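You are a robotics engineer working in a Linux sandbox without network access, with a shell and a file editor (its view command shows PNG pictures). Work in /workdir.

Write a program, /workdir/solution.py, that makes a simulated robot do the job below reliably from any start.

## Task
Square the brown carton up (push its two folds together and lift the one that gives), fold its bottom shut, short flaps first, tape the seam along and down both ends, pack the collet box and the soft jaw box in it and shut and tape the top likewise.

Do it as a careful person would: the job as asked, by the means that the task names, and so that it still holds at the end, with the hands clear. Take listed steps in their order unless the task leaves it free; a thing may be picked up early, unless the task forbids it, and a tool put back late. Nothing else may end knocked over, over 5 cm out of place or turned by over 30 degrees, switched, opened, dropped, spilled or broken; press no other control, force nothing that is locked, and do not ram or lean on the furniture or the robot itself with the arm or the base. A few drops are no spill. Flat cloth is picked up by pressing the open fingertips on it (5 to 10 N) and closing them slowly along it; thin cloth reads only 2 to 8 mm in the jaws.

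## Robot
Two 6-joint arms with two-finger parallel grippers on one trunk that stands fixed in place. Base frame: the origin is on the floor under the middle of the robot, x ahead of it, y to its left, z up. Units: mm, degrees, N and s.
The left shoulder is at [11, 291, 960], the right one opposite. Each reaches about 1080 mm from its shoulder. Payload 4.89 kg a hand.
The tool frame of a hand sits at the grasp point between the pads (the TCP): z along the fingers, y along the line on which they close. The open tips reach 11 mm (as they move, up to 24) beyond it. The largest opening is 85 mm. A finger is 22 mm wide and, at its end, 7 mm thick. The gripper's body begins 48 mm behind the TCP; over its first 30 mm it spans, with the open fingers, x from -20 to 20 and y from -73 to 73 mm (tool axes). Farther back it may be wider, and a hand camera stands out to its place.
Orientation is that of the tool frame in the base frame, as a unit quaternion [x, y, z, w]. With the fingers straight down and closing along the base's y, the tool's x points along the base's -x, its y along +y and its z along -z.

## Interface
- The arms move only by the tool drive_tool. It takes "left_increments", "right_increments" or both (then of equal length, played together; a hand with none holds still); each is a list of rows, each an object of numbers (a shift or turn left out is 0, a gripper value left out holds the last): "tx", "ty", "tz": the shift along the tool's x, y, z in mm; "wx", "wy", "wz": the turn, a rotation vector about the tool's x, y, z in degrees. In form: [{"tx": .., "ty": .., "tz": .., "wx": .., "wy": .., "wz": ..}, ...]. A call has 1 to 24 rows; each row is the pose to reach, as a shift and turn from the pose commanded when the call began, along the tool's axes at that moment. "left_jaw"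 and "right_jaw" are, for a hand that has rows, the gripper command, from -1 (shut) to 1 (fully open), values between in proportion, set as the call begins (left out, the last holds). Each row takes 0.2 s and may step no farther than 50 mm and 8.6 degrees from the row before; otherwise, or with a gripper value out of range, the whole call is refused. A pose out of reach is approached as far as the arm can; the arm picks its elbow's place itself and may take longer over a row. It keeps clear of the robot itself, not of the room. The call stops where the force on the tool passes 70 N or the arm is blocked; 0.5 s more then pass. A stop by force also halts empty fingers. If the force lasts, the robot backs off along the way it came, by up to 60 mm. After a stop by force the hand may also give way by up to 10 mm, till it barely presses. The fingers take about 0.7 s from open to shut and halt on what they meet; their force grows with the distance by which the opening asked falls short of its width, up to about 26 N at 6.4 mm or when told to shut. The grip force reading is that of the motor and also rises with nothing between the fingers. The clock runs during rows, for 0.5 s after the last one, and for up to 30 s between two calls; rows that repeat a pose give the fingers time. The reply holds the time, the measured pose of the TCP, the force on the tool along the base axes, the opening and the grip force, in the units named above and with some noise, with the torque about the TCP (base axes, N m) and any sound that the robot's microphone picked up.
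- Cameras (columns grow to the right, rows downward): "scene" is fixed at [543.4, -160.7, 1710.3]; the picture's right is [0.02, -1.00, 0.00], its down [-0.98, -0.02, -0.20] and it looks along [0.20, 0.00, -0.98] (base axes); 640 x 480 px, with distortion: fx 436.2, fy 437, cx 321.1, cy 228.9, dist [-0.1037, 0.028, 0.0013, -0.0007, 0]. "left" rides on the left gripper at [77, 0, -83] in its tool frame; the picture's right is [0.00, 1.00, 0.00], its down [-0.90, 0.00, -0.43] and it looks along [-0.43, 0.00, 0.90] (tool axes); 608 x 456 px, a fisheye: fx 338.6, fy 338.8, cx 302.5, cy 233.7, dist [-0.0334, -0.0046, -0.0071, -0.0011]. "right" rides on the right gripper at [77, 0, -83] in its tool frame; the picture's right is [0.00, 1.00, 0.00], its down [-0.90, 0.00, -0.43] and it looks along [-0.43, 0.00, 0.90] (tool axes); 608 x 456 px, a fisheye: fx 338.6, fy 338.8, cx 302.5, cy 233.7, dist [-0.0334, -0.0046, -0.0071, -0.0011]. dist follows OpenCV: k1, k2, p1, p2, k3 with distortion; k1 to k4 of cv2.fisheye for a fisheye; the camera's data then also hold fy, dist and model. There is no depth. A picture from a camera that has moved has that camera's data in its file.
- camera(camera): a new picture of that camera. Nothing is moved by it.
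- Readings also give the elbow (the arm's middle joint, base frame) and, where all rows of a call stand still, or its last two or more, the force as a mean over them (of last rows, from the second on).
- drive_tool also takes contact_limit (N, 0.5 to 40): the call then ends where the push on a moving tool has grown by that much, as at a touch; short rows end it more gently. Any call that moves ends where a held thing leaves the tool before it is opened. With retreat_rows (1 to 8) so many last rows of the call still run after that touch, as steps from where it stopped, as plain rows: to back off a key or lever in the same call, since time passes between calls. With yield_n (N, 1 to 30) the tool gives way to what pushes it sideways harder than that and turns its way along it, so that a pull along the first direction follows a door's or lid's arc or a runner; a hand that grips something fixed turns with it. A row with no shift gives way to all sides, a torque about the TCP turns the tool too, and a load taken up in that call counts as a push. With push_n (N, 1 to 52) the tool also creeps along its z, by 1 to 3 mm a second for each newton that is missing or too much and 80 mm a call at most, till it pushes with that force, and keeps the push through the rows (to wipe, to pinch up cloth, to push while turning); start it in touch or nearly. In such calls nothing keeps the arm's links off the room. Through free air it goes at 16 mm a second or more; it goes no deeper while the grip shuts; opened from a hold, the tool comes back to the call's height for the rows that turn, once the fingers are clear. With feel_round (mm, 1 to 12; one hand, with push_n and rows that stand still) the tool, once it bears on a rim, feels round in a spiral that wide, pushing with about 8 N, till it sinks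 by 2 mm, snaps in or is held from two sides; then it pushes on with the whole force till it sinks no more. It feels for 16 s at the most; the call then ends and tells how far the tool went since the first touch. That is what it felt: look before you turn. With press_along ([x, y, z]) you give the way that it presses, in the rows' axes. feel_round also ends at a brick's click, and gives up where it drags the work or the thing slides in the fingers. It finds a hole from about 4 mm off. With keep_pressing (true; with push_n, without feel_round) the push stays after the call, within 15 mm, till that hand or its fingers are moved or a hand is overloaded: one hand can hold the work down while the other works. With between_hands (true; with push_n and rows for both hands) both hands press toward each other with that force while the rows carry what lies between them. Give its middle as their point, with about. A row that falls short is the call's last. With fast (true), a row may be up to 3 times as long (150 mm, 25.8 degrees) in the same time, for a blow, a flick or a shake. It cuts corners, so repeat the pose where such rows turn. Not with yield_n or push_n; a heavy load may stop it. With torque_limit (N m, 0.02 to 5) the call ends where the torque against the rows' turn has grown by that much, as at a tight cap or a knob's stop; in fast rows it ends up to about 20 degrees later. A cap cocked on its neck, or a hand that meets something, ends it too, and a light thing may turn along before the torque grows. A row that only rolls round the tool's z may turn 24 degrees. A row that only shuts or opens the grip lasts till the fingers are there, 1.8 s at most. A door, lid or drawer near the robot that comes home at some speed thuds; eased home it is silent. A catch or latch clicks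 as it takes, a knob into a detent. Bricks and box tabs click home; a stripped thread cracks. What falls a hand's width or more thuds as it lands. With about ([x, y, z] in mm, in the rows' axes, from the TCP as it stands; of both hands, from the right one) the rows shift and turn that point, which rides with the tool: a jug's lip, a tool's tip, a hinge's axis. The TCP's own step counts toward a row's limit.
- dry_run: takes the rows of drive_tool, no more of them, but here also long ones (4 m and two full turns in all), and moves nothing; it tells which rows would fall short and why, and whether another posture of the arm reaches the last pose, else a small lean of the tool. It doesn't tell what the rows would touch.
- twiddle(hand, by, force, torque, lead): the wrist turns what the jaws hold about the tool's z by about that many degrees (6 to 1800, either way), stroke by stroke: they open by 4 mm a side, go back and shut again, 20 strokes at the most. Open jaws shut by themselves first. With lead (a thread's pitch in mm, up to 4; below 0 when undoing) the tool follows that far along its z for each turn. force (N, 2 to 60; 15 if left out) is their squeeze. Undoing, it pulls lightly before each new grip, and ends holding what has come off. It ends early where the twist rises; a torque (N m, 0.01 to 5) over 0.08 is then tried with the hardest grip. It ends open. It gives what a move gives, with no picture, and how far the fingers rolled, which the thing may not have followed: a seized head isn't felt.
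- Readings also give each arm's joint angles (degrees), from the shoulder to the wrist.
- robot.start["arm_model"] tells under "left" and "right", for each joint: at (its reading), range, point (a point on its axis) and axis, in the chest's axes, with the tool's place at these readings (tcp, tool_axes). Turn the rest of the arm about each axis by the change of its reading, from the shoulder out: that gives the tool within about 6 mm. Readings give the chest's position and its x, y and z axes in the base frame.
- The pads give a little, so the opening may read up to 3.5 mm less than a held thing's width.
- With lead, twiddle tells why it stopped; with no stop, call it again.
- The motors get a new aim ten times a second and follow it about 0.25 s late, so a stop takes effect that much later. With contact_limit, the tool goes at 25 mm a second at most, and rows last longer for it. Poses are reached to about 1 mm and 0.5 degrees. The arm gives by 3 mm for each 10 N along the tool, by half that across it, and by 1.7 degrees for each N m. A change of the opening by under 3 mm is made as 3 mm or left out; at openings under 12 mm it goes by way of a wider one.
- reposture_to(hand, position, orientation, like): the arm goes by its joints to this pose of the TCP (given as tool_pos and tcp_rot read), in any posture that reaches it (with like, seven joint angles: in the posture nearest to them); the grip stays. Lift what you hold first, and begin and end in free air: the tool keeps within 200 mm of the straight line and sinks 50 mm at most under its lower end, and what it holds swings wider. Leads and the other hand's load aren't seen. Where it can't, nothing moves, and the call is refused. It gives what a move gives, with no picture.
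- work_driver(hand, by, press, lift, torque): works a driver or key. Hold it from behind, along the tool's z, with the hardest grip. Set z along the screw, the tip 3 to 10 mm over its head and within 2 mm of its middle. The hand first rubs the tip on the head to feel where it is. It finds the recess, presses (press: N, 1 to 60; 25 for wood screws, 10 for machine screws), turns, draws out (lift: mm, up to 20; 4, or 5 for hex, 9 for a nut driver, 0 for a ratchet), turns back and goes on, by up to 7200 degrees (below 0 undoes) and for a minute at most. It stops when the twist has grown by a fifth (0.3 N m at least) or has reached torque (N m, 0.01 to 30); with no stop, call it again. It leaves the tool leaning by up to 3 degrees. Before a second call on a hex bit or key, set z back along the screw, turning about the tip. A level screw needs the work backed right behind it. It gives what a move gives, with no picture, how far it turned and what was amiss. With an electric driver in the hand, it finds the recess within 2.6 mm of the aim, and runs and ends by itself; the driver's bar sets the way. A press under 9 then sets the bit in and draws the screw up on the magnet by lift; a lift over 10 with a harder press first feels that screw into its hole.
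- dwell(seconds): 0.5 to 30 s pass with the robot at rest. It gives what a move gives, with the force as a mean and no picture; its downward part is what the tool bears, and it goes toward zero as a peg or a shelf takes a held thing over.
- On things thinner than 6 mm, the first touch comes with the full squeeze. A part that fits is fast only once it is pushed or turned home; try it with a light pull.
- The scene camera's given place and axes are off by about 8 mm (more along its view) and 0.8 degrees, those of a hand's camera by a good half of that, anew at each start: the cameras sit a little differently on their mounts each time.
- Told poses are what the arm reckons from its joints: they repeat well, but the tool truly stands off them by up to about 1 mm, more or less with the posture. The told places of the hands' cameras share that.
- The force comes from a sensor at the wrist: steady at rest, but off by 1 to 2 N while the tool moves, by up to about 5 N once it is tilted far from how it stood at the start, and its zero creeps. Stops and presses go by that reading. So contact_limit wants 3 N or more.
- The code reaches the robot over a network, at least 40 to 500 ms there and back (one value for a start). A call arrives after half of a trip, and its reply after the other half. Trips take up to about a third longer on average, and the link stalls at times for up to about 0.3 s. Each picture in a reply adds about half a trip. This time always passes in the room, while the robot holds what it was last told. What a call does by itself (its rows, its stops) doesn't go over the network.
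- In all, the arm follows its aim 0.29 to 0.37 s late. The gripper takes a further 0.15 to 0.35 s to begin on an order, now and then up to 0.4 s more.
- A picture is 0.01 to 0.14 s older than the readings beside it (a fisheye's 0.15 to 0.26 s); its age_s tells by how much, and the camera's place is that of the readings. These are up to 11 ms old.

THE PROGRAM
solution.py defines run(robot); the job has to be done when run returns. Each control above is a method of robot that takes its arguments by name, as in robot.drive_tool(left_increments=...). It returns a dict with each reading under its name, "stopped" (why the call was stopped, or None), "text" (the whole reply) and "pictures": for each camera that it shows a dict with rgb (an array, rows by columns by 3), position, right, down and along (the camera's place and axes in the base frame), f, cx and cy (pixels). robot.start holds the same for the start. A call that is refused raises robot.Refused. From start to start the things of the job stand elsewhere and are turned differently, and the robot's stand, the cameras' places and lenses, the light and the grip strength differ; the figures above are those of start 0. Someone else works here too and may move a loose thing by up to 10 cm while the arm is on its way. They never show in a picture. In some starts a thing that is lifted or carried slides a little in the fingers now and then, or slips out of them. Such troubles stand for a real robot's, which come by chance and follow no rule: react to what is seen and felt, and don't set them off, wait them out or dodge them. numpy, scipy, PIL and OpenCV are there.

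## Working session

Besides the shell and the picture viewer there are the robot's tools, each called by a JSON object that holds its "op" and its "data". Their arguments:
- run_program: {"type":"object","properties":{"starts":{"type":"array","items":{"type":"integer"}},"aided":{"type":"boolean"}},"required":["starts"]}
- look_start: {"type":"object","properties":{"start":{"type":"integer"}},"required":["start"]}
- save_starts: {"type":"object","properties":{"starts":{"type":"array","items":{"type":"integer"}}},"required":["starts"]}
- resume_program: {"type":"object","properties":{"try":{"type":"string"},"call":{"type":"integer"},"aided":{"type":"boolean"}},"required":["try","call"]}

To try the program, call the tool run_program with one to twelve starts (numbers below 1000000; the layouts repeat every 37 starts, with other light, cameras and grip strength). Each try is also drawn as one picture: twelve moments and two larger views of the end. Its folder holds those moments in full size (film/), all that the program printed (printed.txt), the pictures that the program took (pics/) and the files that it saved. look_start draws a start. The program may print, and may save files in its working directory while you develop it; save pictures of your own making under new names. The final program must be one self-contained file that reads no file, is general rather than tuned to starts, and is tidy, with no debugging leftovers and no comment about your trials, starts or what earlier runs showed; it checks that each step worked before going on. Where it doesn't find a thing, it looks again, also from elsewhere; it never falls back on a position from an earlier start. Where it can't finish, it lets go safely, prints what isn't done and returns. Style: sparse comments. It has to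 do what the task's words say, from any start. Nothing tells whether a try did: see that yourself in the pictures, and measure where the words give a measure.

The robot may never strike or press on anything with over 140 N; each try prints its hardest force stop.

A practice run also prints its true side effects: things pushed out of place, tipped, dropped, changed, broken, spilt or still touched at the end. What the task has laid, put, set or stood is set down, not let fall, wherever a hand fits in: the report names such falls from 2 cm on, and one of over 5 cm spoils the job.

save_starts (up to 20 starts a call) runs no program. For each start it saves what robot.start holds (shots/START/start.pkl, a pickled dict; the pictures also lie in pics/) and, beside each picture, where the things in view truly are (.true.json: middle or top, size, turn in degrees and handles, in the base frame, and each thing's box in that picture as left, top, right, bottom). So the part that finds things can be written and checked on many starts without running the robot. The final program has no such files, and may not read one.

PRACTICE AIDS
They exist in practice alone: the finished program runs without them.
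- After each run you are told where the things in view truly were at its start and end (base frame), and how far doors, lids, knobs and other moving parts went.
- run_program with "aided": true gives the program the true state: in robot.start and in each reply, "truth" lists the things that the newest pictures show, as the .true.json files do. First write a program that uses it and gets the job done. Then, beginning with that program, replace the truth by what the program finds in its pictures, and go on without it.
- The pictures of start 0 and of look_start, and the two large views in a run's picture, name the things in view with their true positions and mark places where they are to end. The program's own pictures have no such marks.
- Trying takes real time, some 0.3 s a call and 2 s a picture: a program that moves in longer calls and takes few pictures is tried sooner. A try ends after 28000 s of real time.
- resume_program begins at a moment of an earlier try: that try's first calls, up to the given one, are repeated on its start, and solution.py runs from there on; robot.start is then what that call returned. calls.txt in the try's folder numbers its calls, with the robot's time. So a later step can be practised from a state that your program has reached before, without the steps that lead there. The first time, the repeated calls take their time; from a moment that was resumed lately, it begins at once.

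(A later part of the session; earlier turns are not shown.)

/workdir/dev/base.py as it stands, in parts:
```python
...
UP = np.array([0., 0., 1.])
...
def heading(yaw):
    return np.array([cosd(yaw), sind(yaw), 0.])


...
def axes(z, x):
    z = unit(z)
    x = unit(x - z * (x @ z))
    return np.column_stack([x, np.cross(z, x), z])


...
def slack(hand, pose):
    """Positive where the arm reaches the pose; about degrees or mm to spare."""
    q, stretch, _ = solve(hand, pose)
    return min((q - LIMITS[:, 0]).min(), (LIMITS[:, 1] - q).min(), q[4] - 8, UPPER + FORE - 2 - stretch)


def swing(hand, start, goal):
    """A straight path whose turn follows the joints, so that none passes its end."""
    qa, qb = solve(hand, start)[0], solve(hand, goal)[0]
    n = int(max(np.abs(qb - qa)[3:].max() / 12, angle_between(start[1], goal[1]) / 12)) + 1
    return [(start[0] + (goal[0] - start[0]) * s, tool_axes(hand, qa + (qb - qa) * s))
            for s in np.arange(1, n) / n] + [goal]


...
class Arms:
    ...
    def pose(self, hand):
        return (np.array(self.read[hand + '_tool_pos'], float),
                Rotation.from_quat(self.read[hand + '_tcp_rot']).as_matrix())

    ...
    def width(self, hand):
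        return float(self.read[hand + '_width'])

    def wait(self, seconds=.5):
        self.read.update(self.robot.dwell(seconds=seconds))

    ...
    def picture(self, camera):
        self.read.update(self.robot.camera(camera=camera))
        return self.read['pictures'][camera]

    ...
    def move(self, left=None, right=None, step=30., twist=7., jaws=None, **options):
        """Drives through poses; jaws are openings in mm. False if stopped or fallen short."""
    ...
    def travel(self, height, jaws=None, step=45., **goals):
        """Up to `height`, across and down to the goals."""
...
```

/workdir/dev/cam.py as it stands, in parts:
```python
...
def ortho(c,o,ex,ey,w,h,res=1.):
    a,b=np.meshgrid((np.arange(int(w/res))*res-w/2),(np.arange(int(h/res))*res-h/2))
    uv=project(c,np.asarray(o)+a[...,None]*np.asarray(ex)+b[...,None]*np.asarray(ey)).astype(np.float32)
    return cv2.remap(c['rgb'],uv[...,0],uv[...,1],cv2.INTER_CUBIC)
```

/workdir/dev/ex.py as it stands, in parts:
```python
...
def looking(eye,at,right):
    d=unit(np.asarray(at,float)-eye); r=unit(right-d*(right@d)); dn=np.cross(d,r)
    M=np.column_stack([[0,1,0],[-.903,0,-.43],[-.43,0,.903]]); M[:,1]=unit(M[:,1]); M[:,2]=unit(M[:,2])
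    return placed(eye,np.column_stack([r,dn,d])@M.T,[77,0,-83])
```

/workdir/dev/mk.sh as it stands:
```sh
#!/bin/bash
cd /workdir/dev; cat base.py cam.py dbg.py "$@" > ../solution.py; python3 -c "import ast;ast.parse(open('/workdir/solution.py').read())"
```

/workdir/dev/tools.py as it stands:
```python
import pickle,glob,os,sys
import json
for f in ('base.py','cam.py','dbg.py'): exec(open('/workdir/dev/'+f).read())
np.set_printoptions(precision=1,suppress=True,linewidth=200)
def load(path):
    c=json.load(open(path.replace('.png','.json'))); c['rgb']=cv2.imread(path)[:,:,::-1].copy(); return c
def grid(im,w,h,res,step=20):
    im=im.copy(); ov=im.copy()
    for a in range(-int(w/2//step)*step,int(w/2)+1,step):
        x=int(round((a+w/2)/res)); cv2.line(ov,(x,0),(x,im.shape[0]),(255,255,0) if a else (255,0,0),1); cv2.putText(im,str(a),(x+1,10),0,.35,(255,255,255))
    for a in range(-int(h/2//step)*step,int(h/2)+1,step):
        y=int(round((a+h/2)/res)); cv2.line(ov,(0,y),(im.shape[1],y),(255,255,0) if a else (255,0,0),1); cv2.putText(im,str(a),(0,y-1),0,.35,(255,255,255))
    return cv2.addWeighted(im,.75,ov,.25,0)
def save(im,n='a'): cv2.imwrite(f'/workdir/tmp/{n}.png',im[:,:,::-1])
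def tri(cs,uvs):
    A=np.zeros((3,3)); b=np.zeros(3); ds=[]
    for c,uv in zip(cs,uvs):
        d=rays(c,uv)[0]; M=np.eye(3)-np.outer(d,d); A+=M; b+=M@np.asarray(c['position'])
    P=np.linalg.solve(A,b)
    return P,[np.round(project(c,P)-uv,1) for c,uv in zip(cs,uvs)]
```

View /workdir/tmp/a.png

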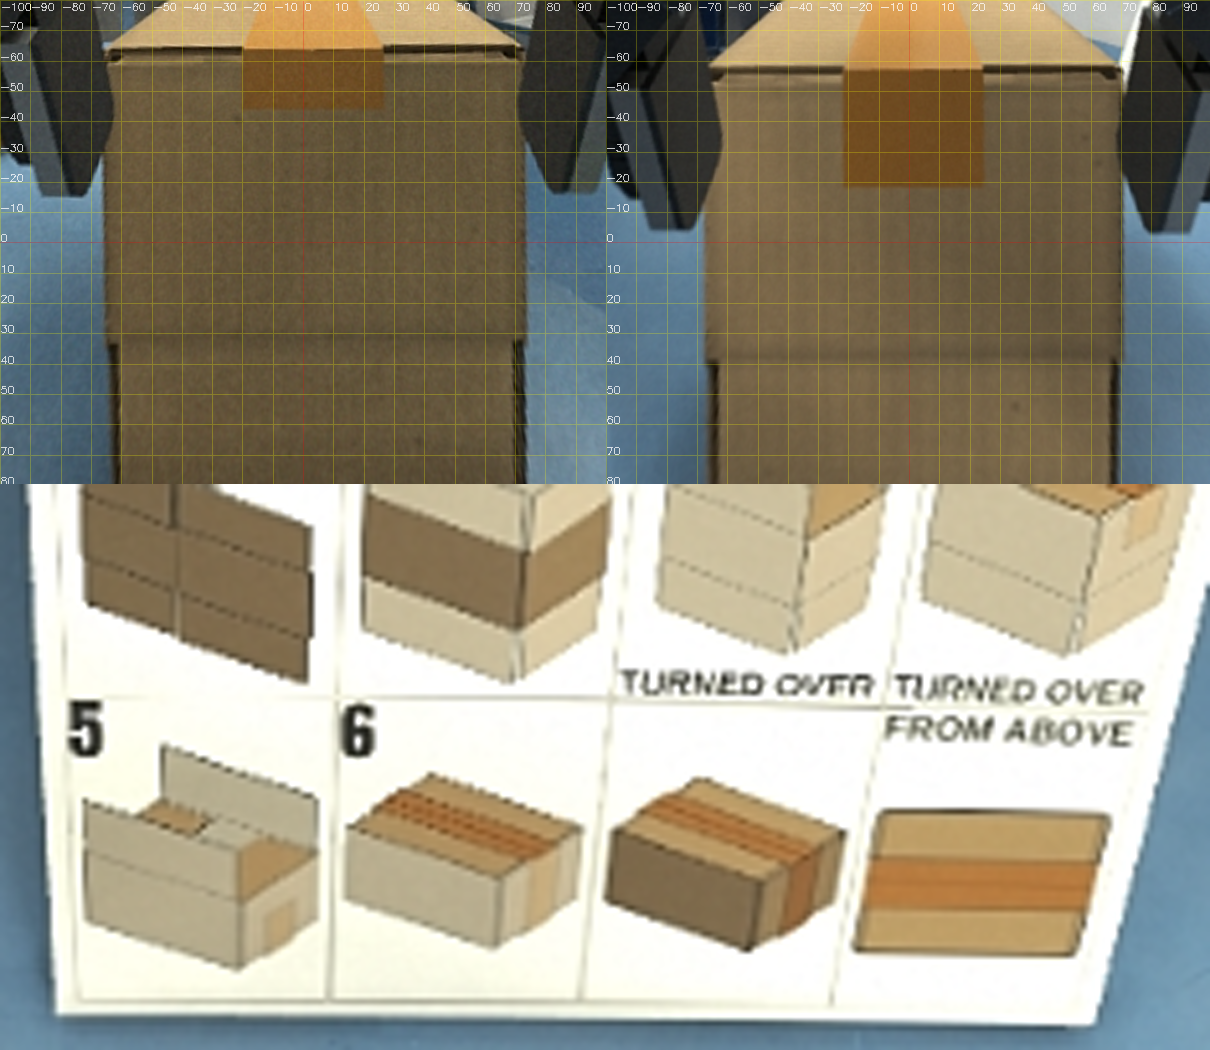

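```bash
cd /workdir/dev
cat > t.py <<'E'
exec(open('tools.py').read())
u=heading(-45); v=heading(45); o=[]
for s in (17,31,27,18,9,1,29,26,2):
    c=load(f'../shots/{s}/pics/000_scene.png')
    im=grid(ortho(c,np.array([650,0,740])+u*200+v*100,u,-v,1400,900,2.2),1400,900,2.2,100)
    cv2.putText(im,str(s),(30,50),0,1.2,(255,0,255),3); o.append(im)
save(np.vstack([np.hstack(o[i:i+3]) for i in (0,3,6)]))
E
python3 t.py
```

```text
(no output)
```

View /workdir/tmp/a.png

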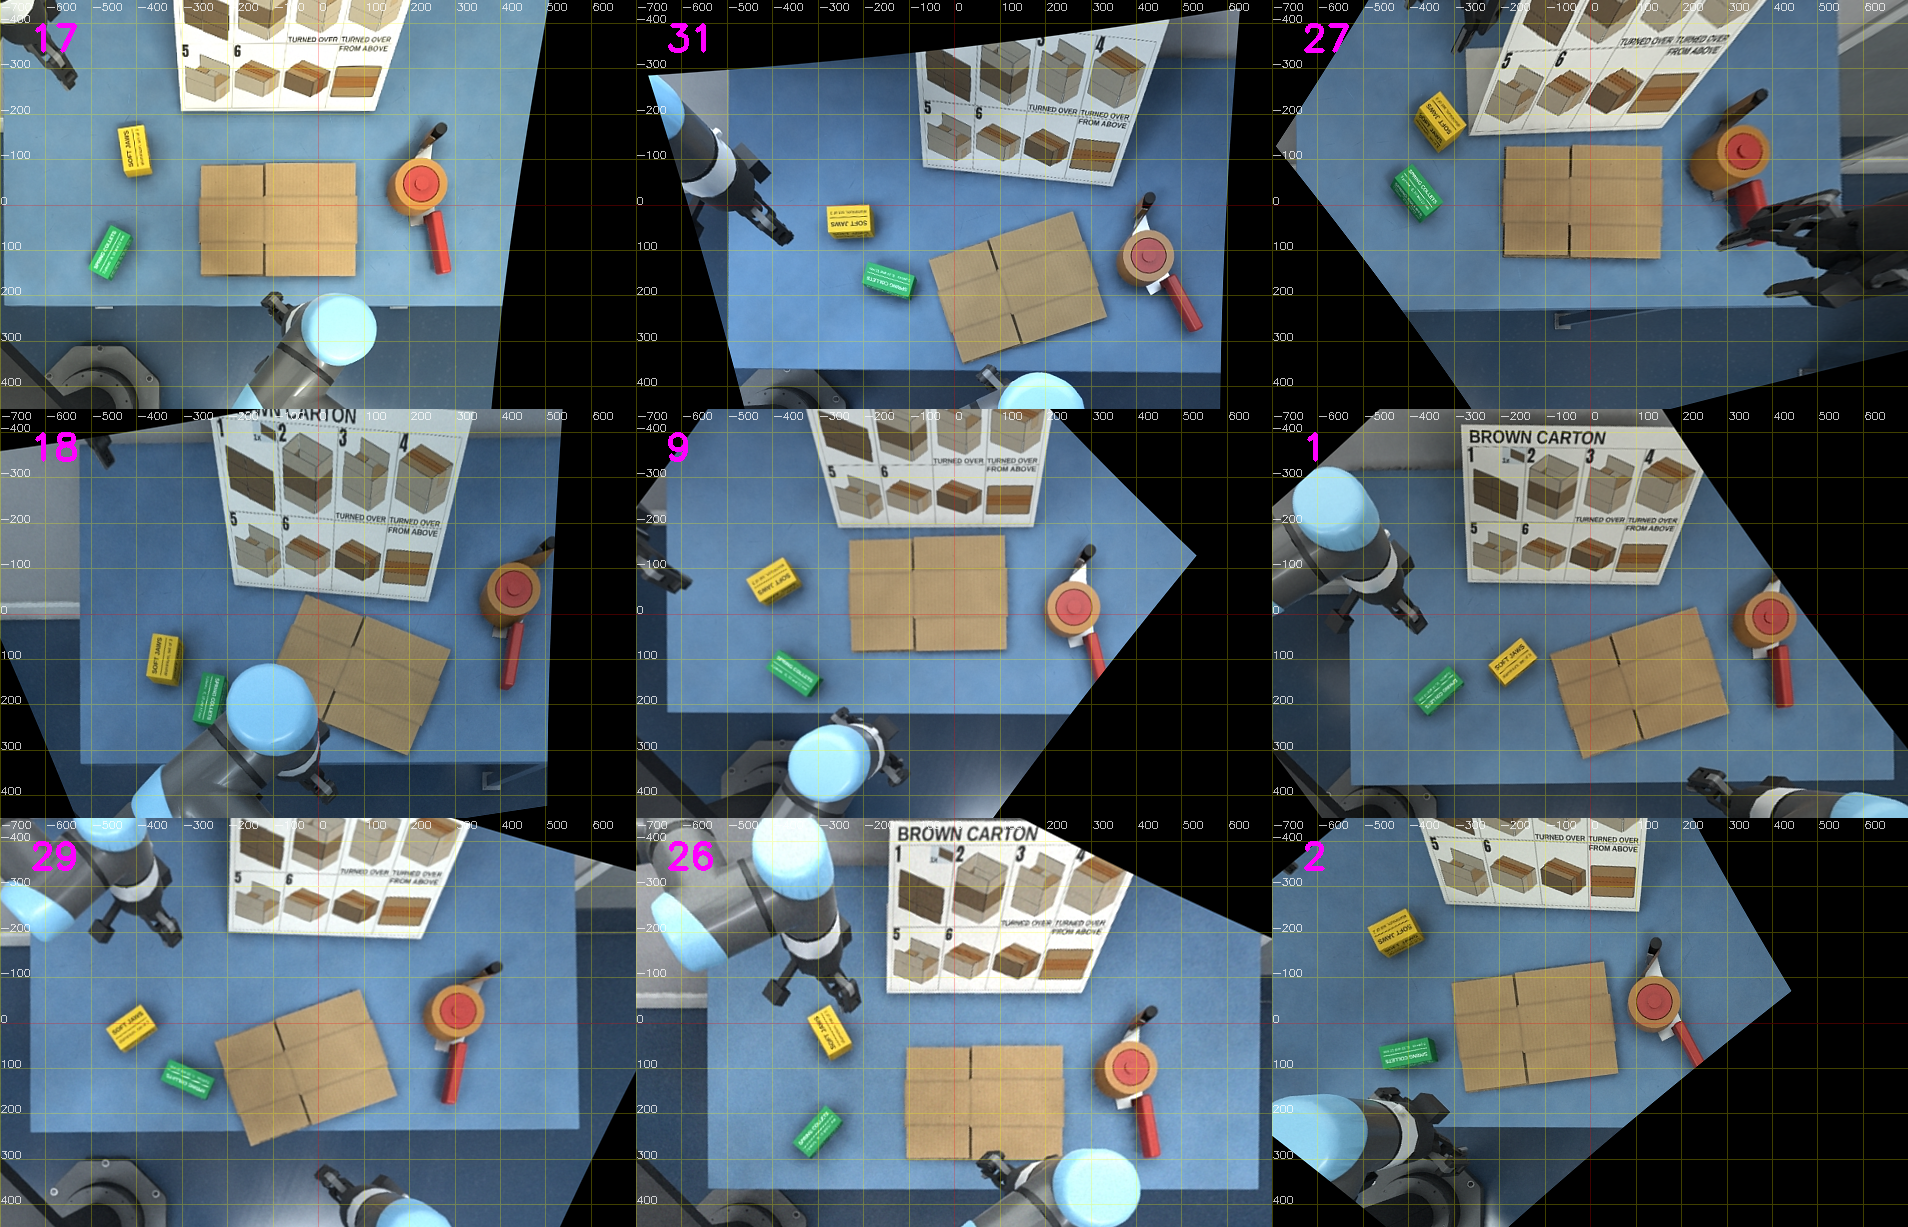

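```bash
cd /workdir/dev
tail -1 ../runs/024*/calls.txt
cat > e20.py <<'E'
def run(robot):
    b=Arms(robot)
    x=np.array([1.,0,0]); y=np.array([0,1.,0])
    P=np.array([600,-120,1050.])
    Lp=looking(P+y*260+UP*70,P+UP*50,-x)
    print(slack('left',Lp))
    for k,(xx,w) in enumerate(((x*-1,50),(y*-1,50),(y*-1,58),(y*-1,0))):
        if k==0: b.travel(1080,left=Lp,right=(P,axes(-UP,xx)),jaws={'right':w,'left':85})
        else: b.move(right=swing('right',b.aim['right'],(P,axes(-UP,xx)))+[(P,axes(-UP,xx))]*3,jaws={'right':w})
        b.wait(); b.picture('left'); print(b.pose('right'),b.width('right'))
E
./mk.sh ex.py e20.py
```

```text
158 288.2 s camera
```

```bash
cd /workdir; ls; ls dev
```

```text
dev
pics
runs
shots
solution.py
start0
tmp
base.py
body.py
cam.py
dbg.py
e1.py
e10.py
e11.py
e12.py
e13.py
e14.py
e15.py
e16.py
e17.py
e18.py
e19.py
e2.py
e20.py
e3.py
e4.py
e5.py
e6.py
e7.py
e8.py
e9.py
ex.py
kin.py
lib0.py
mk.sh
sheet.py
t.py
tools.py
```

```bash
cd /workdir/dev; cat base.py; cat cam.py; cat dbg.py; cat ex.py
```

```text
import numpy as np
import cv2
from scipy.spatial.transform import Rotation

UP = np.array([0., 0., 1.])
HANDS = ('left', 'right')
TIP = 23.5          # shut fingertips beyond the TCP


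class Trouble(Exception):
    pass


# ---------------------------------------------------------------- geometry

def unit(v):
    v = np.asarray(v, float)
    return v / np.linalg.norm(v)


def cosd(a):
    return np.cos(np.radians(a))


def sind(a):
    return np.sin(np.radians(a))


def heading(yaw):
    return np.array([cosd(yaw), sind(yaw), 0.])


def wrap(angle, period=360):
    return (angle + period / 2) % period - period / 2


def turn(axis, angle):
    return Rotation.from_rotvec(unit(axis) * np.radians(angle)).as_matrix()


def axes(z, x):
    z = unit(z)
    x = unit(x - z * (x @ z))
    return np.column_stack([x, np.cross(z, x), z])


def leaning(side, lean):
    """Tool axes with the wrist leaning toward `side` and the camera on that side."""
    return axes(-UP * cosd(lean) - side * sind(lean), side * cosd(lean) - UP * sind(lean))


def placed(point, R, offset):
    """The pose that puts the tool point `offset` at `point`."""
    return np.asarray(point, float) - R @ np.asarray(offset, float), R


def shifted(pose, by):
    return pose[0] + by, pose[1]


def angle_between(A, B):
    return np.degrees(Rotation.from_matrix(A.T @ B).magnitude())


# ---------------------------------------------------------------- kinematics

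MIRROR = np.diag([1., -1., 1.])
SHOULDER = np.array([60., -420., 960.])
UPPER, FORE, SIDE, WRIST, HAND = 425., 392., 134., 100., 242.
LIMITS = np.array([[-170, 170], [-95, 112], [2, 164], [-66, 273], [0, 170], [-175, 175]], float)


def solve(hand, pose):
    """Joint angles, the stretch from shoulder to wrist, and the points of the arm."""
    p, R = pose
    if hand == 'left':
        p, R = MIRROR @ p, MIRROR @ R @ MIRROR
    z = R[:, 2]
    w = p - HAND * z - SHOULDER
    q1 = np.arctan2(w[1], w[0]) - np.arcsin(min(1., SIDE / np.hypot(w[0], w[1])))
    out = np.array([np.cos(q1), np.sin(q1), 0.])
    side = np.cross(UP, out)
    link = unit(np.cross(z, side) + 1e-9)
    w1 = w - WRIST * link
    stretch = np.hypot(w1 @ out, w1[2])
    q3 = np.arccos(np.clip((stretch ** 2 - UPPER ** 2 - FORE ** 2) / (2 * UPPER * FORE), -1, 1))
    q2 = np.arctan2(w1 @ out, w1[2]) - np.arctan2(FORE * np.sin(q3), UPPER + FORE * np.cos(q3))
    q4 = q2 + q3 + np.pi / 2 - np.arctan2(link @ out, link[2])
    q5 = np.arccos(np.clip(z @ side, -1, 1))
    q6 = np.arctan2(R[:, 0] @ np.cross(link, z), -R[:, 0] @ link)
    q = np.degrees([q1, q2, q3, q4, q5, q6])
    q[3] = wrap(q[3] - 103.5) + 103.5
    elbow = UPPER * (out * np.sin(q2) + UP * np.cos(q2))
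    points = SHOULDER + np.array([138 * side, elbow + 138 * side, elbow + 7 * side, w1 - 127 * side,
                                  w1, w, w + WRIST * z, w + HAND * z])
    return q, stretch, points @ MIRROR if hand == 'left' else points


def tool_axes(hand, q):
    out = heading(q[0])
    side = np.cross(UP, out)
    pitch = q[1] + q[2] + 90 - q[3]
    link = out * sind(pitch) + UP * cosd(pitch)
    z = cosd(q[4]) * side + sind(q[4]) * np.cross(side, link)
    R = axes(z, -cosd(q[5]) * link + sind(q[5]) * np.cross(link, z))
    return MIRROR @ R @ MIRROR if hand == 'left' else R


def slack(hand, pose):
    """Positive where the arm reaches the pose; about degrees or mm to spare."""
    q, stretch, _ = solve(hand, pose)
    return min((q - LIMITS[:, 0]).min(), (LIMITS[:, 1] - q).min(), q[4] - 8, UPPER + FORE - 2 - stretch)


def swing(hand, start, goal):
    """A straight path whose turn follows the joints, so that none passes its end."""
    qa, qb = solve(hand, start)[0], solve(hand, goal)[0]
    n = int(max(np.abs(qb - qa)[3:].max() / 12, angle_between(start[1], goal[1]) / 12)) + 1
    return [(start[0] + (goal[0] - start[0]) * s, tool_axes(hand, qa + (qb - qa) * s))
            for s in np.arange(1, n) / n] + [goal]


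# ---------------------------------------------------------------- the arms

class Arms:
    def __init__(self, robot):
        self.robot = robot
        self.read = dict(robot.start)
        self.aim = {h: self.pose(h) for h in HANDS}
        self.zero = {h: np.zeros(3) for h in HANDS}

    def pose(self, hand):
        return (np.array(self.read[hand + '_tool_pos'], float),
                Rotation.from_quat(self.read[hand + '_tcp_rot']).as_matrix())

    def point(self, hand, offset):
        p, R = self.pose(hand)
        return p + R @ np.asarray(offset, float)

    def force(self, hand):
        return np.array(self.read[hand + '_force'], float) - self.zero[hand]

    def width(self, hand):
        return float(self.read[hand + '_width'])

    def wait(self, seconds=.5):
        self.read.update(self.robot.dwell(seconds=seconds))

    def tare(self, *hands):
        self.wait()
        for h in hands:
            self.zero[h] = np.array(self.read[h + '_force'], float)

    def picture(self, camera):
        self.read.update(self.robot.camera(camera=camera))
        return self.read['pictures'][camera]

    def rows(self, paths, step, twist):
        at = dict(self.aim)
        rows = {h: [] for h in paths}
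        for i in range(max(len(p) for p in paths.values())):
            to = {h: p[min(i, len(p) - 1)] for h, p in paths.items()}
            n = max(max(np.linalg.norm(to[h][0] - at[h][0]) / step, angle_between(at[h][1], to[h][1]) / twist)
                    for h in paths)
            n = int(n - 1e-6) + 1
            for h in paths:
                spin = Rotation.from_matrix(at[h][1].T @ to[h][1]).as_rotvec()
                rows[h] += [(at[h][0] + (to[h][0] - at[h][0]) * s, at[h][1] @ Rotation.from_rotvec(spin * s).as_matrix())
                            for s in np.arange(1, n + 1) / n]
                at[h] = to[h]
        return rows

    def move(self, left=None, right=None, step=30., twist=7., jaws=None, **options):
        """Drives through poses; jaws are openings in mm. False if stopped or fallen short."""
        paths = {h: p if isinstance(p, list) else [p] for h, p in zip(HANDS, (left, right)) if p is not None}
        rows = self.rows(paths, step, twist)
        for first in range(0, len(next(iter(rows.values()))), 24):
            call = dict(options)
            for h in rows:
                p0, R0 = self.aim[h]
                call[h + '_increments'] = [
                    dict(zip(('tx', 'ty', 'tz', 'wx', 'wy', 'wz'), map(float, [
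                        *(R0.T @ (p - p0)), *Rotation.from_matrix(R0.T @ R).as_rotvec(degrees=True)])))
                    for p, R in rows[h][first:first + 24]]
                if jaws and h in jaws:
                    call[h + '_jaw'] = float(np.clip(jaws[h] / 42.5 - 1, -1, 1))
            reply = self.robot.drive_tool(**call)
            self.read.update(reply)
            short = [h for h in rows if any(k.startswith(h + ' hand') for k in reply)]
            DEBUG(self, reply, rows, short)
            for h in rows:
                self.aim[h] = self.pose(h) if h in short else rows[h][first:first + 24][-1]
            if reply['stopped']:
                self.aim = {h: self.pose(h) for h in HANDS}
            if reply['stopped'] or short:
                return False
        return True

    def grip(self, rows=3, **jaws):
        self.move(jaws=jaws, **{h: [self.aim[h]] * rows for h in jaws})

    def travel(self, height, jaws=None, step=45., **goals):
        """Up to `height`, across and down to the goals."""
        paths = {}
        for h, goal in goals.items():
            start = self.aim[h]
            a = shifted(start, UP * max(0., height - start[0][2]))
            b = shifted(goal, UP * max(0., height - goal[0][2]))
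            paths[h] = a, swing(h, a, b), goal
        n = max(len(p[1]) for p in paths.values())
        paths = {h: [a] + [mid[(i * len(mid)) // n] for i in range(n)] + [goal] for h, (a, mid, goal) in paths.items()}
        return self.move(jaws=jaws, step=step, twist=8., **paths)
def project(c,P):
    P=np.asarray(P,float)-np.asarray(c['position'])
    x,y,z=P@np.asarray(c['right']),P@np.asarray(c['down']),P@np.asarray(c['along'])
    k=c['dist']
    if c['model']=='fisheye':
        r=np.hypot(x,y)+1e-9; t=np.arctan2(r,z); t2=np.minimum(t,1.35)**2
        s=t*(1+t2*(k[0]+t2*(k[1]+t2*(k[2]+t2*k[3]))))/r
        x,y=x*s,y*s
    else:
        z=np.maximum(z,1e-3); x,y=x/z,y/z; r2=np.minimum(x*x+y*y,2.5)
        s=1+r2*(k[0]+r2*(k[1]+r2*k[4]))
        x,y=x*s+2*k[2]*x*y+k[3]*(r2+2*x*x),y*s+k[2]*(r2+2*y*y)+2*k[3]*x*y
    return np.stack([c['f']*x+c['cx'],c['fy']*y+c['cy']],-1)
def rays(c,uv):
    uv=np.asarray(uv,float).reshape(-1,1,2)
    K=np.array([[c['f'],0,c['cx']],[0,c['fy'],c['cy']],[0,0,1.]]); k=np.asarray(c['dist'],float)
    n=(cv2.fisheye.undistortPoints(uv,K,k) if c['model']=='fisheye' else cv2.undistortPoints(uv,K,k)).reshape(-1,2)
    d=n[:,:1]*np.asarray(c['right'])+n[:,1:]*np.asarray(c['down'])+np.asarray(c['along'])
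    return d/np.linalg.norm(d,axis=1,keepdims=True)
def on_level(c,uv,z):
    d=rays(c,uv); p=np.asarray(c['position'])
    return p+d*((z-p[2])/d[:,2])[:,None]
def ortho(c,o,ex,ey,w,h,res=1.):
    a,b=np.meshgrid((np.arange(int(w/res))*res-w/2),(np.arange(int(h/res))*res-h/2))
    uv=project(c,np.asarray(o)+a[...,None]*np.asarray(ex)+b[...,None]*np.asarray(ey)).astype(np.float32)
    return cv2.remap(c['rgb'],uv[...,0],uv[...,1],cv2.INTER_CUBIC)

# ---- dev only
np.set_printoptions(precision=1,suppress=True,linewidth=200)
NCALL=[0]
def DEBUG(arms,reply,rows,short):
    if reply['stopped'] and 'as much as was asked' not in reply['stopped']: print('  STOP t',reply['clock'],reply['stopped'][:110])
    for k in reply:
        if ' hand' in k or 'sound' in k or 'heard' in k or 'tape' in k: print('  MSG t',reply['clock'],k[:60],str(reply[k])[:170])
def truth(b): return {t['name'].replace('brown carton ','').replace('brown ',''):t for t in b.read.get('truth',[])}
def angles(b):
    T=truth(b); c=T.get('carton',{})
    return ' '.join(f"{''.join(w[0] for w in k.split())}={t['now']:.0f}" for k,t in sorted(T.items()) if 'now' in t and abs(t['now'])>1.5 and k not in ('back wall','right wall'))+f" c={c.get('centre')} y={c.get('yaw')} t={c.get('tilt')}".replace('.0','')
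def angles0(b):
    T=truth(b); c=T.get('carton',{})
    return ' '.join(f"{''.join(w[0] for w in k.split())}={t['now']:.0f}" for k,t in sorted(T.items()) if 'now' in t)+f" c={c.get('centre')} y={c.get('yaw')} t={c.get('tilt')}".replace('.0','')
def say(b,tag,a=None):
    a=heading(-45) if a is None else a
    M=np.array([a,np.cross(UP,a),UP])
    print(tag,'t',b.read['clock'],'FL',M@b.force('left'),'FR',M@b.force('right'),angles(b))
def pinch(hand,C,a,e,gap=0,g=50):
    s=1 if hand=='right' else -1
    R=axes(-s*a*cosd(g)-e*sind(g),s*a*sind(g)-e*cosd(g))
    return placed(C+s*a*(100+gap),R,[-11,0,19])
def both(C,yaw,e,gap):
    a=heading(yaw); v=np.cross(UP,a)
    return {h:pinch(h,C,a,UP*cosd(e)+v*sind(e),gap) for h in HANDS}
def paths(L): return {h:[p[h] for p in L] for h in HANDS}
def on_flap(hinge,out,phi,R,r=52.,gap=0.):
    along=UP*cosd(phi)-out*sind(phi); n=out*cosd(phi)+UP*sind(phi)
    reach=11*abs(R[:,0]@n)+7*abs(R[:,1]@n)
    return placed(hinge+along*r+n*(1.75+reach+gap),R,[0,0,TIP])
ROLLER=np.array([141.,53.,0.])
def grip_in_gun(beta,x=-50):
    ex,ey,n=np.eye(3)
    return np.array([x,18.,2.]),axes(n*cosd(beta)+ex*sind(beta),ex)
def gun_lying(c,yaw):
    ex=heading(yaw); return np.array(c,float),np.column_stack([ex,np.cross(ex,UP),-UP])
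def compose(A,B): return A[0]+A[1]@B[0],A[1]@B[1]
def gun_at(roller,t,alpha):
    ex=-(t*cosd(alpha)+UP*sind(alpha)); n=np.cross(t,UP)
    return placed(roller,np.column_stack([ex,np.cross(n,ex),n]),ROLLER)
def sayg(b,tag,a):
    M=np.array([a,np.cross(UP,a),UP]); T=truth(b); g=T.get('red tape gun',{})
    print(tag,'t',b.read['clock'],'FL',M@b.force('left'),'FR',M@b.force('right'),'w',b.width('right'),angles(b)[-60:],[k for k in T if 'tape' in k and 'gun' not in k])
def inverse(A): return -A[1].T@A[0],A[1].T
def true_grip(b):
    g=truth(b)['red tape gun']; P=b.pose('right'); c=np.array(g['centre']); h=np.array(g['handles'][0])
    ey=P[1][:,1]; d=c-h; ex=unit(d-ey*(d@ey))
    Gw=(c,np.column_stack([ex,ey,np.cross(ex,ey)]))
    return compose(inverse(Gw),P)
def fetch_true(b,beta=25,x=-43):
    for k in range(3):
        b.picture('scene'); g=truth(b)['red tape gun']
        G=grip_in_gun(beta,x); P=compose(gun_lying(g['centre'],g['yaw']),G)
        b.travel(1000,jaws={'right':60},right=(P[0]-P[1][:,2]*70,P[1]))
        b.move(right=P,step=20); b.grip(6,right=0)
        b.move(right=shifted(P,UP*30),step=15); b.picture('scene'); print('lift',truth(b)['red tape gun'],b.width('right'),b.read['right_gripper_force'],b.read['right_wrist_torque'])
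        b.move(right=shifted(P,UP*200),step=30); b.picture('scene'); print('lift',truth(b)['red tape gun']['tilt'],b.width('right'))
        if b.width('right')>15: return
def looking(eye,at,right):
    d=unit(np.asarray(at,float)-eye); r=unit(right-d*(right@d)); dn=np.cross(d,r)
    M=np.column_stack([[0,1,0],[-.903,0,-.43],[-.43,0,.903]]); M[:,1]=unit(M[:,1]); M[:,2]=unit(M[:,2])
    return placed(eye,np.column_stack([r,dn,d])@M.T,[77,0,-83])
```

```bash
cd /workdir/dev; cat body.py; cat tools.py; cat mk.sh; cat sheet.py; for f in e9 e10 e11 e12 e13; do echo "## $f"; cat $f.py; done
```

```text
def balls(hand, pose):
    """Spheres (x, y, z, radius) that cover the arm from the elbow on."""
    P = solve(hand, pose)[2]
    p, R = pose
    ahead = lambda a, b, by: b + unit(b - a) * by
    links = [(P[2], P[3], 45, 8), (P[0], P[1], 58, 7), (ahead(P[2], P[1], 15), P[2], 60, 4), (ahead(P[4], P[3], 20), P[3], 45, 2), (P[3], P[4], 42, 3),
             (ahead(P[5], P[4], 20), P[5], 45, 4), (ahead(P[6], P[5], 20), p - R[:, 2] * 115, 45, 5)]
    out = [np.column_stack([np.linspace(a, b, n), np.full(n, r)]) for a, b, r, n in links]
    hand_balls = np.array([[77, 0, -88, 22], [-50, 0, -100, 25], [0, 40, -55, 24], [0, -40, -55, 24], [0, 0, -20, 22]])
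    return np.vstack(out + [np.column_stack([p + hand_balls[:, :3] @ R.T, hand_balls[:, 3]])])
def gap(A, B):
    D = np.linalg.norm(A[:, None, :3] - B[None, :, :3], axis=2) - A[:, None, 3] - B[None, :, 3]
    return D.min(), np.unravel_index(D.argmin(), D.shape)
GUN_BALLS = np.array([[-140, 18, 0, 20], [-110, 18, 0, 20], [-80, 18, 0, 20], [-45, 18, 0, 20]] + [[35 + 30 * cosd(k), -10 + 30 * sind(k), 0, 36] for k in range(0, 360, 60)] + [[100, 30, 0, 32]], float)
def gun_balls(Gw): return np.column_stack([Gw[0] + GUN_BALLS[:, :3] @ Gw[1].T, GUN_BALLS[:, 3]])
import pickle,glob,os,sys
import json
for f in ('base.py','cam.py','dbg.py'): exec(open('/workdir/dev/'+f).read())
np.set_printoptions(precision=1,suppress=True,linewidth=200)
def load(path):
    c=json.load(open(path.replace('.png','.json'))); c['rgb']=cv2.imread(path)[:,:,::-1].copy(); return c
def grid(im,w,h,res,step=20):
    im=im.copy(); ov=im.copy()
    for a in range(-int(w/2//step)*step,int(w/2)+1,step):
        x=int(round((a+w/2)/res)); cv2.line(ov,(x,0),(x,im.shape[0]),(255,255,0) if a else (255,0,0),1); cv2.putText(im,str(a),(x+1,10),0,.35,(255,255,255))
    for a in range(-int(h/2//step)*step,int(h/2)+1,step):
        y=int(round((a+h/2)/res)); cv2.line(ov,(0,y),(im.shape[1],y),(255,255,0) if a else (255,0,0),1); cv2.putText(im,str(a),(0,y-1),0,.35,(255,255,255))
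    return cv2.addWeighted(im,.75,ov,.25,0)
def save(im,n='a'): cv2.imwrite(f'/workdir/tmp/{n}.png',im[:,:,::-1])
def tri(cs,uvs):
    A=np.zeros((3,3)); b=np.zeros(3); ds=[]
    for c,uv in zip(cs,uvs):
        d=rays(c,uv)[0]; M=np.eye(3)-np.outer(d,d); A+=M; b+=M@np.asarray(c['position'])
    P=np.linalg.solve(A,b)
    return P,[np.round(project(c,P)-uv,1) for c,uv in zip(cs,uvs)]
#!/bin/bash
cd /workdir/dev; cat base.py cam.py dbg.py "$@" > ../solution.py; python3 -c "import ast;ast.parse(open('/workdir/solution.py').read())"
import cv2,numpy as np,glob,sys,os
run=sorted(glob.glob('/workdir/runs/*'))[-1] if sys.argv[1]=='.' else glob.glob(f'/workdir/runs/{sys.argv[1]}*')[0]
pat=sys.argv[2] if len(sys.argv)>2 else '*'
cols=int(sys.argv[3]) if len(sys.argv)>3 else 3
sl=eval('np.s_['+sys.argv[4]+']') if len(sys.argv)>4 else slice(None)
fs=sorted(glob.glob(f'{run}/pics/*{pat}*.png'),key=lambda f:int(os.path.basename(f).split('_')[0]))[sl]
w=min(1920//cols,960); h=w*3//4
a=[]
for f in fs:
    im=cv2.resize(cv2.imread(f),(w,h),interpolation=cv2.INTER_AREA if w<608 else cv2.INTER_CUBIC)
    cv2.putText(im,os.path.basename(f)[:-4],(5,18),0,.6,(0,255,255),2); a.append(im)
while len(a)%cols: a.append(a[0]*0)
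cv2.imwrite('/workdir/tmp/a.png',np.vstack([np.hstack(a[i:i+cols]) for i in range(0,len(a),cols)]))
print(run,len(fs))
## e9
def run(robot):
    b=Arms(robot)
    T=truth(b); F=np.array(T['carton']['centre']); F[2]=740; u=heading(T['carton']['yaw']); v=np.cross(UP,u)
    def L(s,h,lean=0): return placed(F+u*s+UP*(h+22*sind(lean)),leaning(-u,lean),[-11,0,TIP])
    def R(s,h,lean=0): return placed(F+u*s+UP*h,leaning(u,lean),[-11,0,TIP])
    print(slack('left',L(-100,2,50)),slack('right',R(250,2)))
    b.travel(900,left=L(-112,30),right=R(252,30),jaws={'left':0,'right':0})
    b.move(left=L(-104,3),right=R(243,2),step=12)
    b.move(left=[L(-86,3)]*2,right=[R(225,2)]*2,step=5); b.picture('scene'); say(b,'sq')
    tab=((6,14,0),(9,12,0),(13,8,0),(20,4,0),(30,2,0),(40,0,10),(50,0,25),(60,0,40),(70,0,50),(90,0,50),(105,0,50),(120,0,50))
    def step(th,d,lean):
        r=140 if th<45 else 140-min(14,(th-45)*.5)
        back=0 if not lean else min(22*sind(lean)*cosd(th)/sind(th),0)
        return L(-100+d+back,3,lean),R(99+r*cosd(th)-d,r*sind(th)-8*cosd(th)*(th<90))
    for t in tab:
        l,r=step(*t); b.move(left=l,right=r,step=8); say(b,t[0])
    b.move(right=[step(th,0,50)[1] for th in (105,90,75,60)]+[R(200,120)],step=15); say(b,'rel')
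    b.picture('scene'); b.picture('left')
    b.tare('right')
    b.travel(930,right=R(90,150))
    b.move(right=R(90,100),contact_limit=4,step=10); say(b,'touch'); print(b.point('right',[-11,0,TIP])-F)
## e10
def run(robot):
    b=Arms(robot)
    F=np.array([718.,11,740]); u=heading(-45); v=np.cross(UP,u)
    def R(s,h,lean=0): return placed(F+u*s+UP*h,leaning(u,lean),[-11,0,TIP])
    say(b,'start'); p=b.point('right',[-11,0,TIP])-F; print(p@u,p[2])
    b.move(right=R(24,95),step=8); say(b,'down')
    b.move(left=shifted(b.aim['left'],-u*30),step=10); say(b,'leftoff')
    b.move(right=R(15,85),left=shifted(b.aim['left'],-u*120+UP*30),step=15); say(b,'leftoff2')
    for s,h in ((8,75),(0,65)):
        b.move(right=R(s,h),step=8); say(b,(s,h))
    b.move(right=[R(30,110),R(110,140),R(180,160)],step=15); say(b,'rel'); b.wait(5); say(b,'5s')
    b.picture('scene')
## e11
def run(robot):
    b=Arms(robot)
    T=truth(b)
    C=(np.array(T['left wall']['centre'])+np.array(T['right wall']['centre']))/2; print(C)
    b.travel(950,jaws={'left':60,'right':60},**both(C,-45,-45,30))
    b.tare('left','right')
    for gap in (6,2,-1,-3):
        b.move(step=8,**both(C,-45,-45,gap)); say(b,gap)
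    b.picture('scene')
    D=np.array([660,10,740+150.])
    up=C*1; up[2]=D[2]
    b.move(step=15,**both(up,-45,-45,-3)); say(b,'up')
    for k in range(3):
        L=[both(up+(D-up)*s,-45-35*s,-45+90*s,-3) for s in (np.arange(1,7)/18+k/3)]
        b.move(step=20,twist=6,**paths(L)); say(b,'turn',heading(-45-35*(k+1)/3))
    E=D*1; E[2]=740+121
    b.move(step=10,**both(E,-80,45,-3)); say(b,'low',heading(-80))
    E[2]=740+118
    b.move(step=10,**both(E,-80,45,-3)); say(b,'low',heading(-80))
    b.move(step=8,**both(E,-80,45,30)); b.picture('scene'); say(b,'off',heading(-80))
    for k,t in truth(b).items(): print(k,t.get('centre'),t.get('pivot'),t.get('now'))
## e12
def run(robot):
    b=Arms(robot)
    C=np.array([660,9.5,861]); a=heading(-80); v=np.cross(UP,a)
    S={'left':-1,'right':1}
    def sf(phi,gap=0,r=52): return {h:on_flap(C+s*a*101.5+UP*47,s*a,phi,leaning(s*a,25),r,gap) for h,s in S.items()}
    b.move(step=15,jaws={'left':70,'right':70},**both(C,-80,45,35))
    b.move(jaws={'left':0,'right':0},**{h:swing(h,b.aim[h],p) for h,p in sf(0,30).items()})
    b.tare('left','right')
    b.move(step=10,**sf(0,2)); say(b,0,a)
    for p0 in (0,30,60,90,110):
        p1={0:30,30:60,60:90,90:110,110:130}[p0]
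        b.move(step=8,**paths([sf(p) for p in np.arange(p0+10,p1+1,10)])); say(b,p1,a)
    b.picture('scene')
    b.move(step=15,**paths([sf(p) for p in (110,90,70,50)]+[sf(50,40)])); say(b,'rel',a)
    b.picture('scene');b.picture('left')
    Rl=leaning(-a,30); Rr=leaning(a,30)
    def lf(phi,gap=0,r=52): return {h:on_flap(C+s*v*72+UP*51,s*v,phi,leaning(S[h]*a,30),r,gap) for h,s in (('left',1),('right',-1))}
    b.travel(1030,**lf(0,20)); say(b,'l0',a)
    for p0 in (0,30,60):
        b.move(step=8,**paths([lf(p) for p in np.arange(p0+(10 if p0 else 0),p0+31,10)])); say(b,p0+30,a)
    b.picture('scene')
    b.move(step=15,**paths([lf(p) for p in (70,50,30)]+[lf(30,30)])); say(b,'rel',a)
    b.picture('scene');b.picture('left')
## e13
def run(robot):
    b=Arms(robot)
    C=np.array([660.5,10,861]); a=heading(-80); v=np.cross(UP,a)
    S={'left':-1,'right':1}
    def sf(phi,gap=0,r=52): return {h:on_flap(C+s*a*101.5+UP*47,s*a,phi,leaning(s*a,np.interp(phi,(110,165),(25,10))),r,gap) for h,s in S.items()}
    for top in (140,150,160):
        b.move(step=8,**paths([sf(p) for p in np.arange(120,top+1,10)])); say(b,top,a)
        b.move(step=15,**paths([sf(p) for p in (130,110,90,70)])); say(b,'rel',a); b.wait(3); say(b,'3s',a)
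        if truth(b)['left bottom flap']['now']>86: break
        b.move(step=15,**paths([sf(p) for p in (90,110)]))
    b.move(step=15,**sf(60,40))
    b.picture('scene')
    def lf(phi,gap=0,r=52): return {h:on_flap(C+s*v*72+UP*51,s*v,phi,leaning(S[h]*a,30),r,gap) for h,s in (('left',1),('right',-1))}
    b.travel(1030,**lf(0,20)); say(b,'l0',a)
    for p0 in (0,30,60):
        ok=b.move(step=8,contact_limit=15,**paths([lf(p) for p in np.arange(p0+(10 if p0 else 0),p0+31,10)])); say(b,p0+30,a)
        if not ok: break
    b.picture('scene')
    b.move(step=15,**paths([lf(p) for p in (70,50,30)]+[lf(30,30)])); say(b,'rel',a)
    b.picture('scene');b.picture('left')
```

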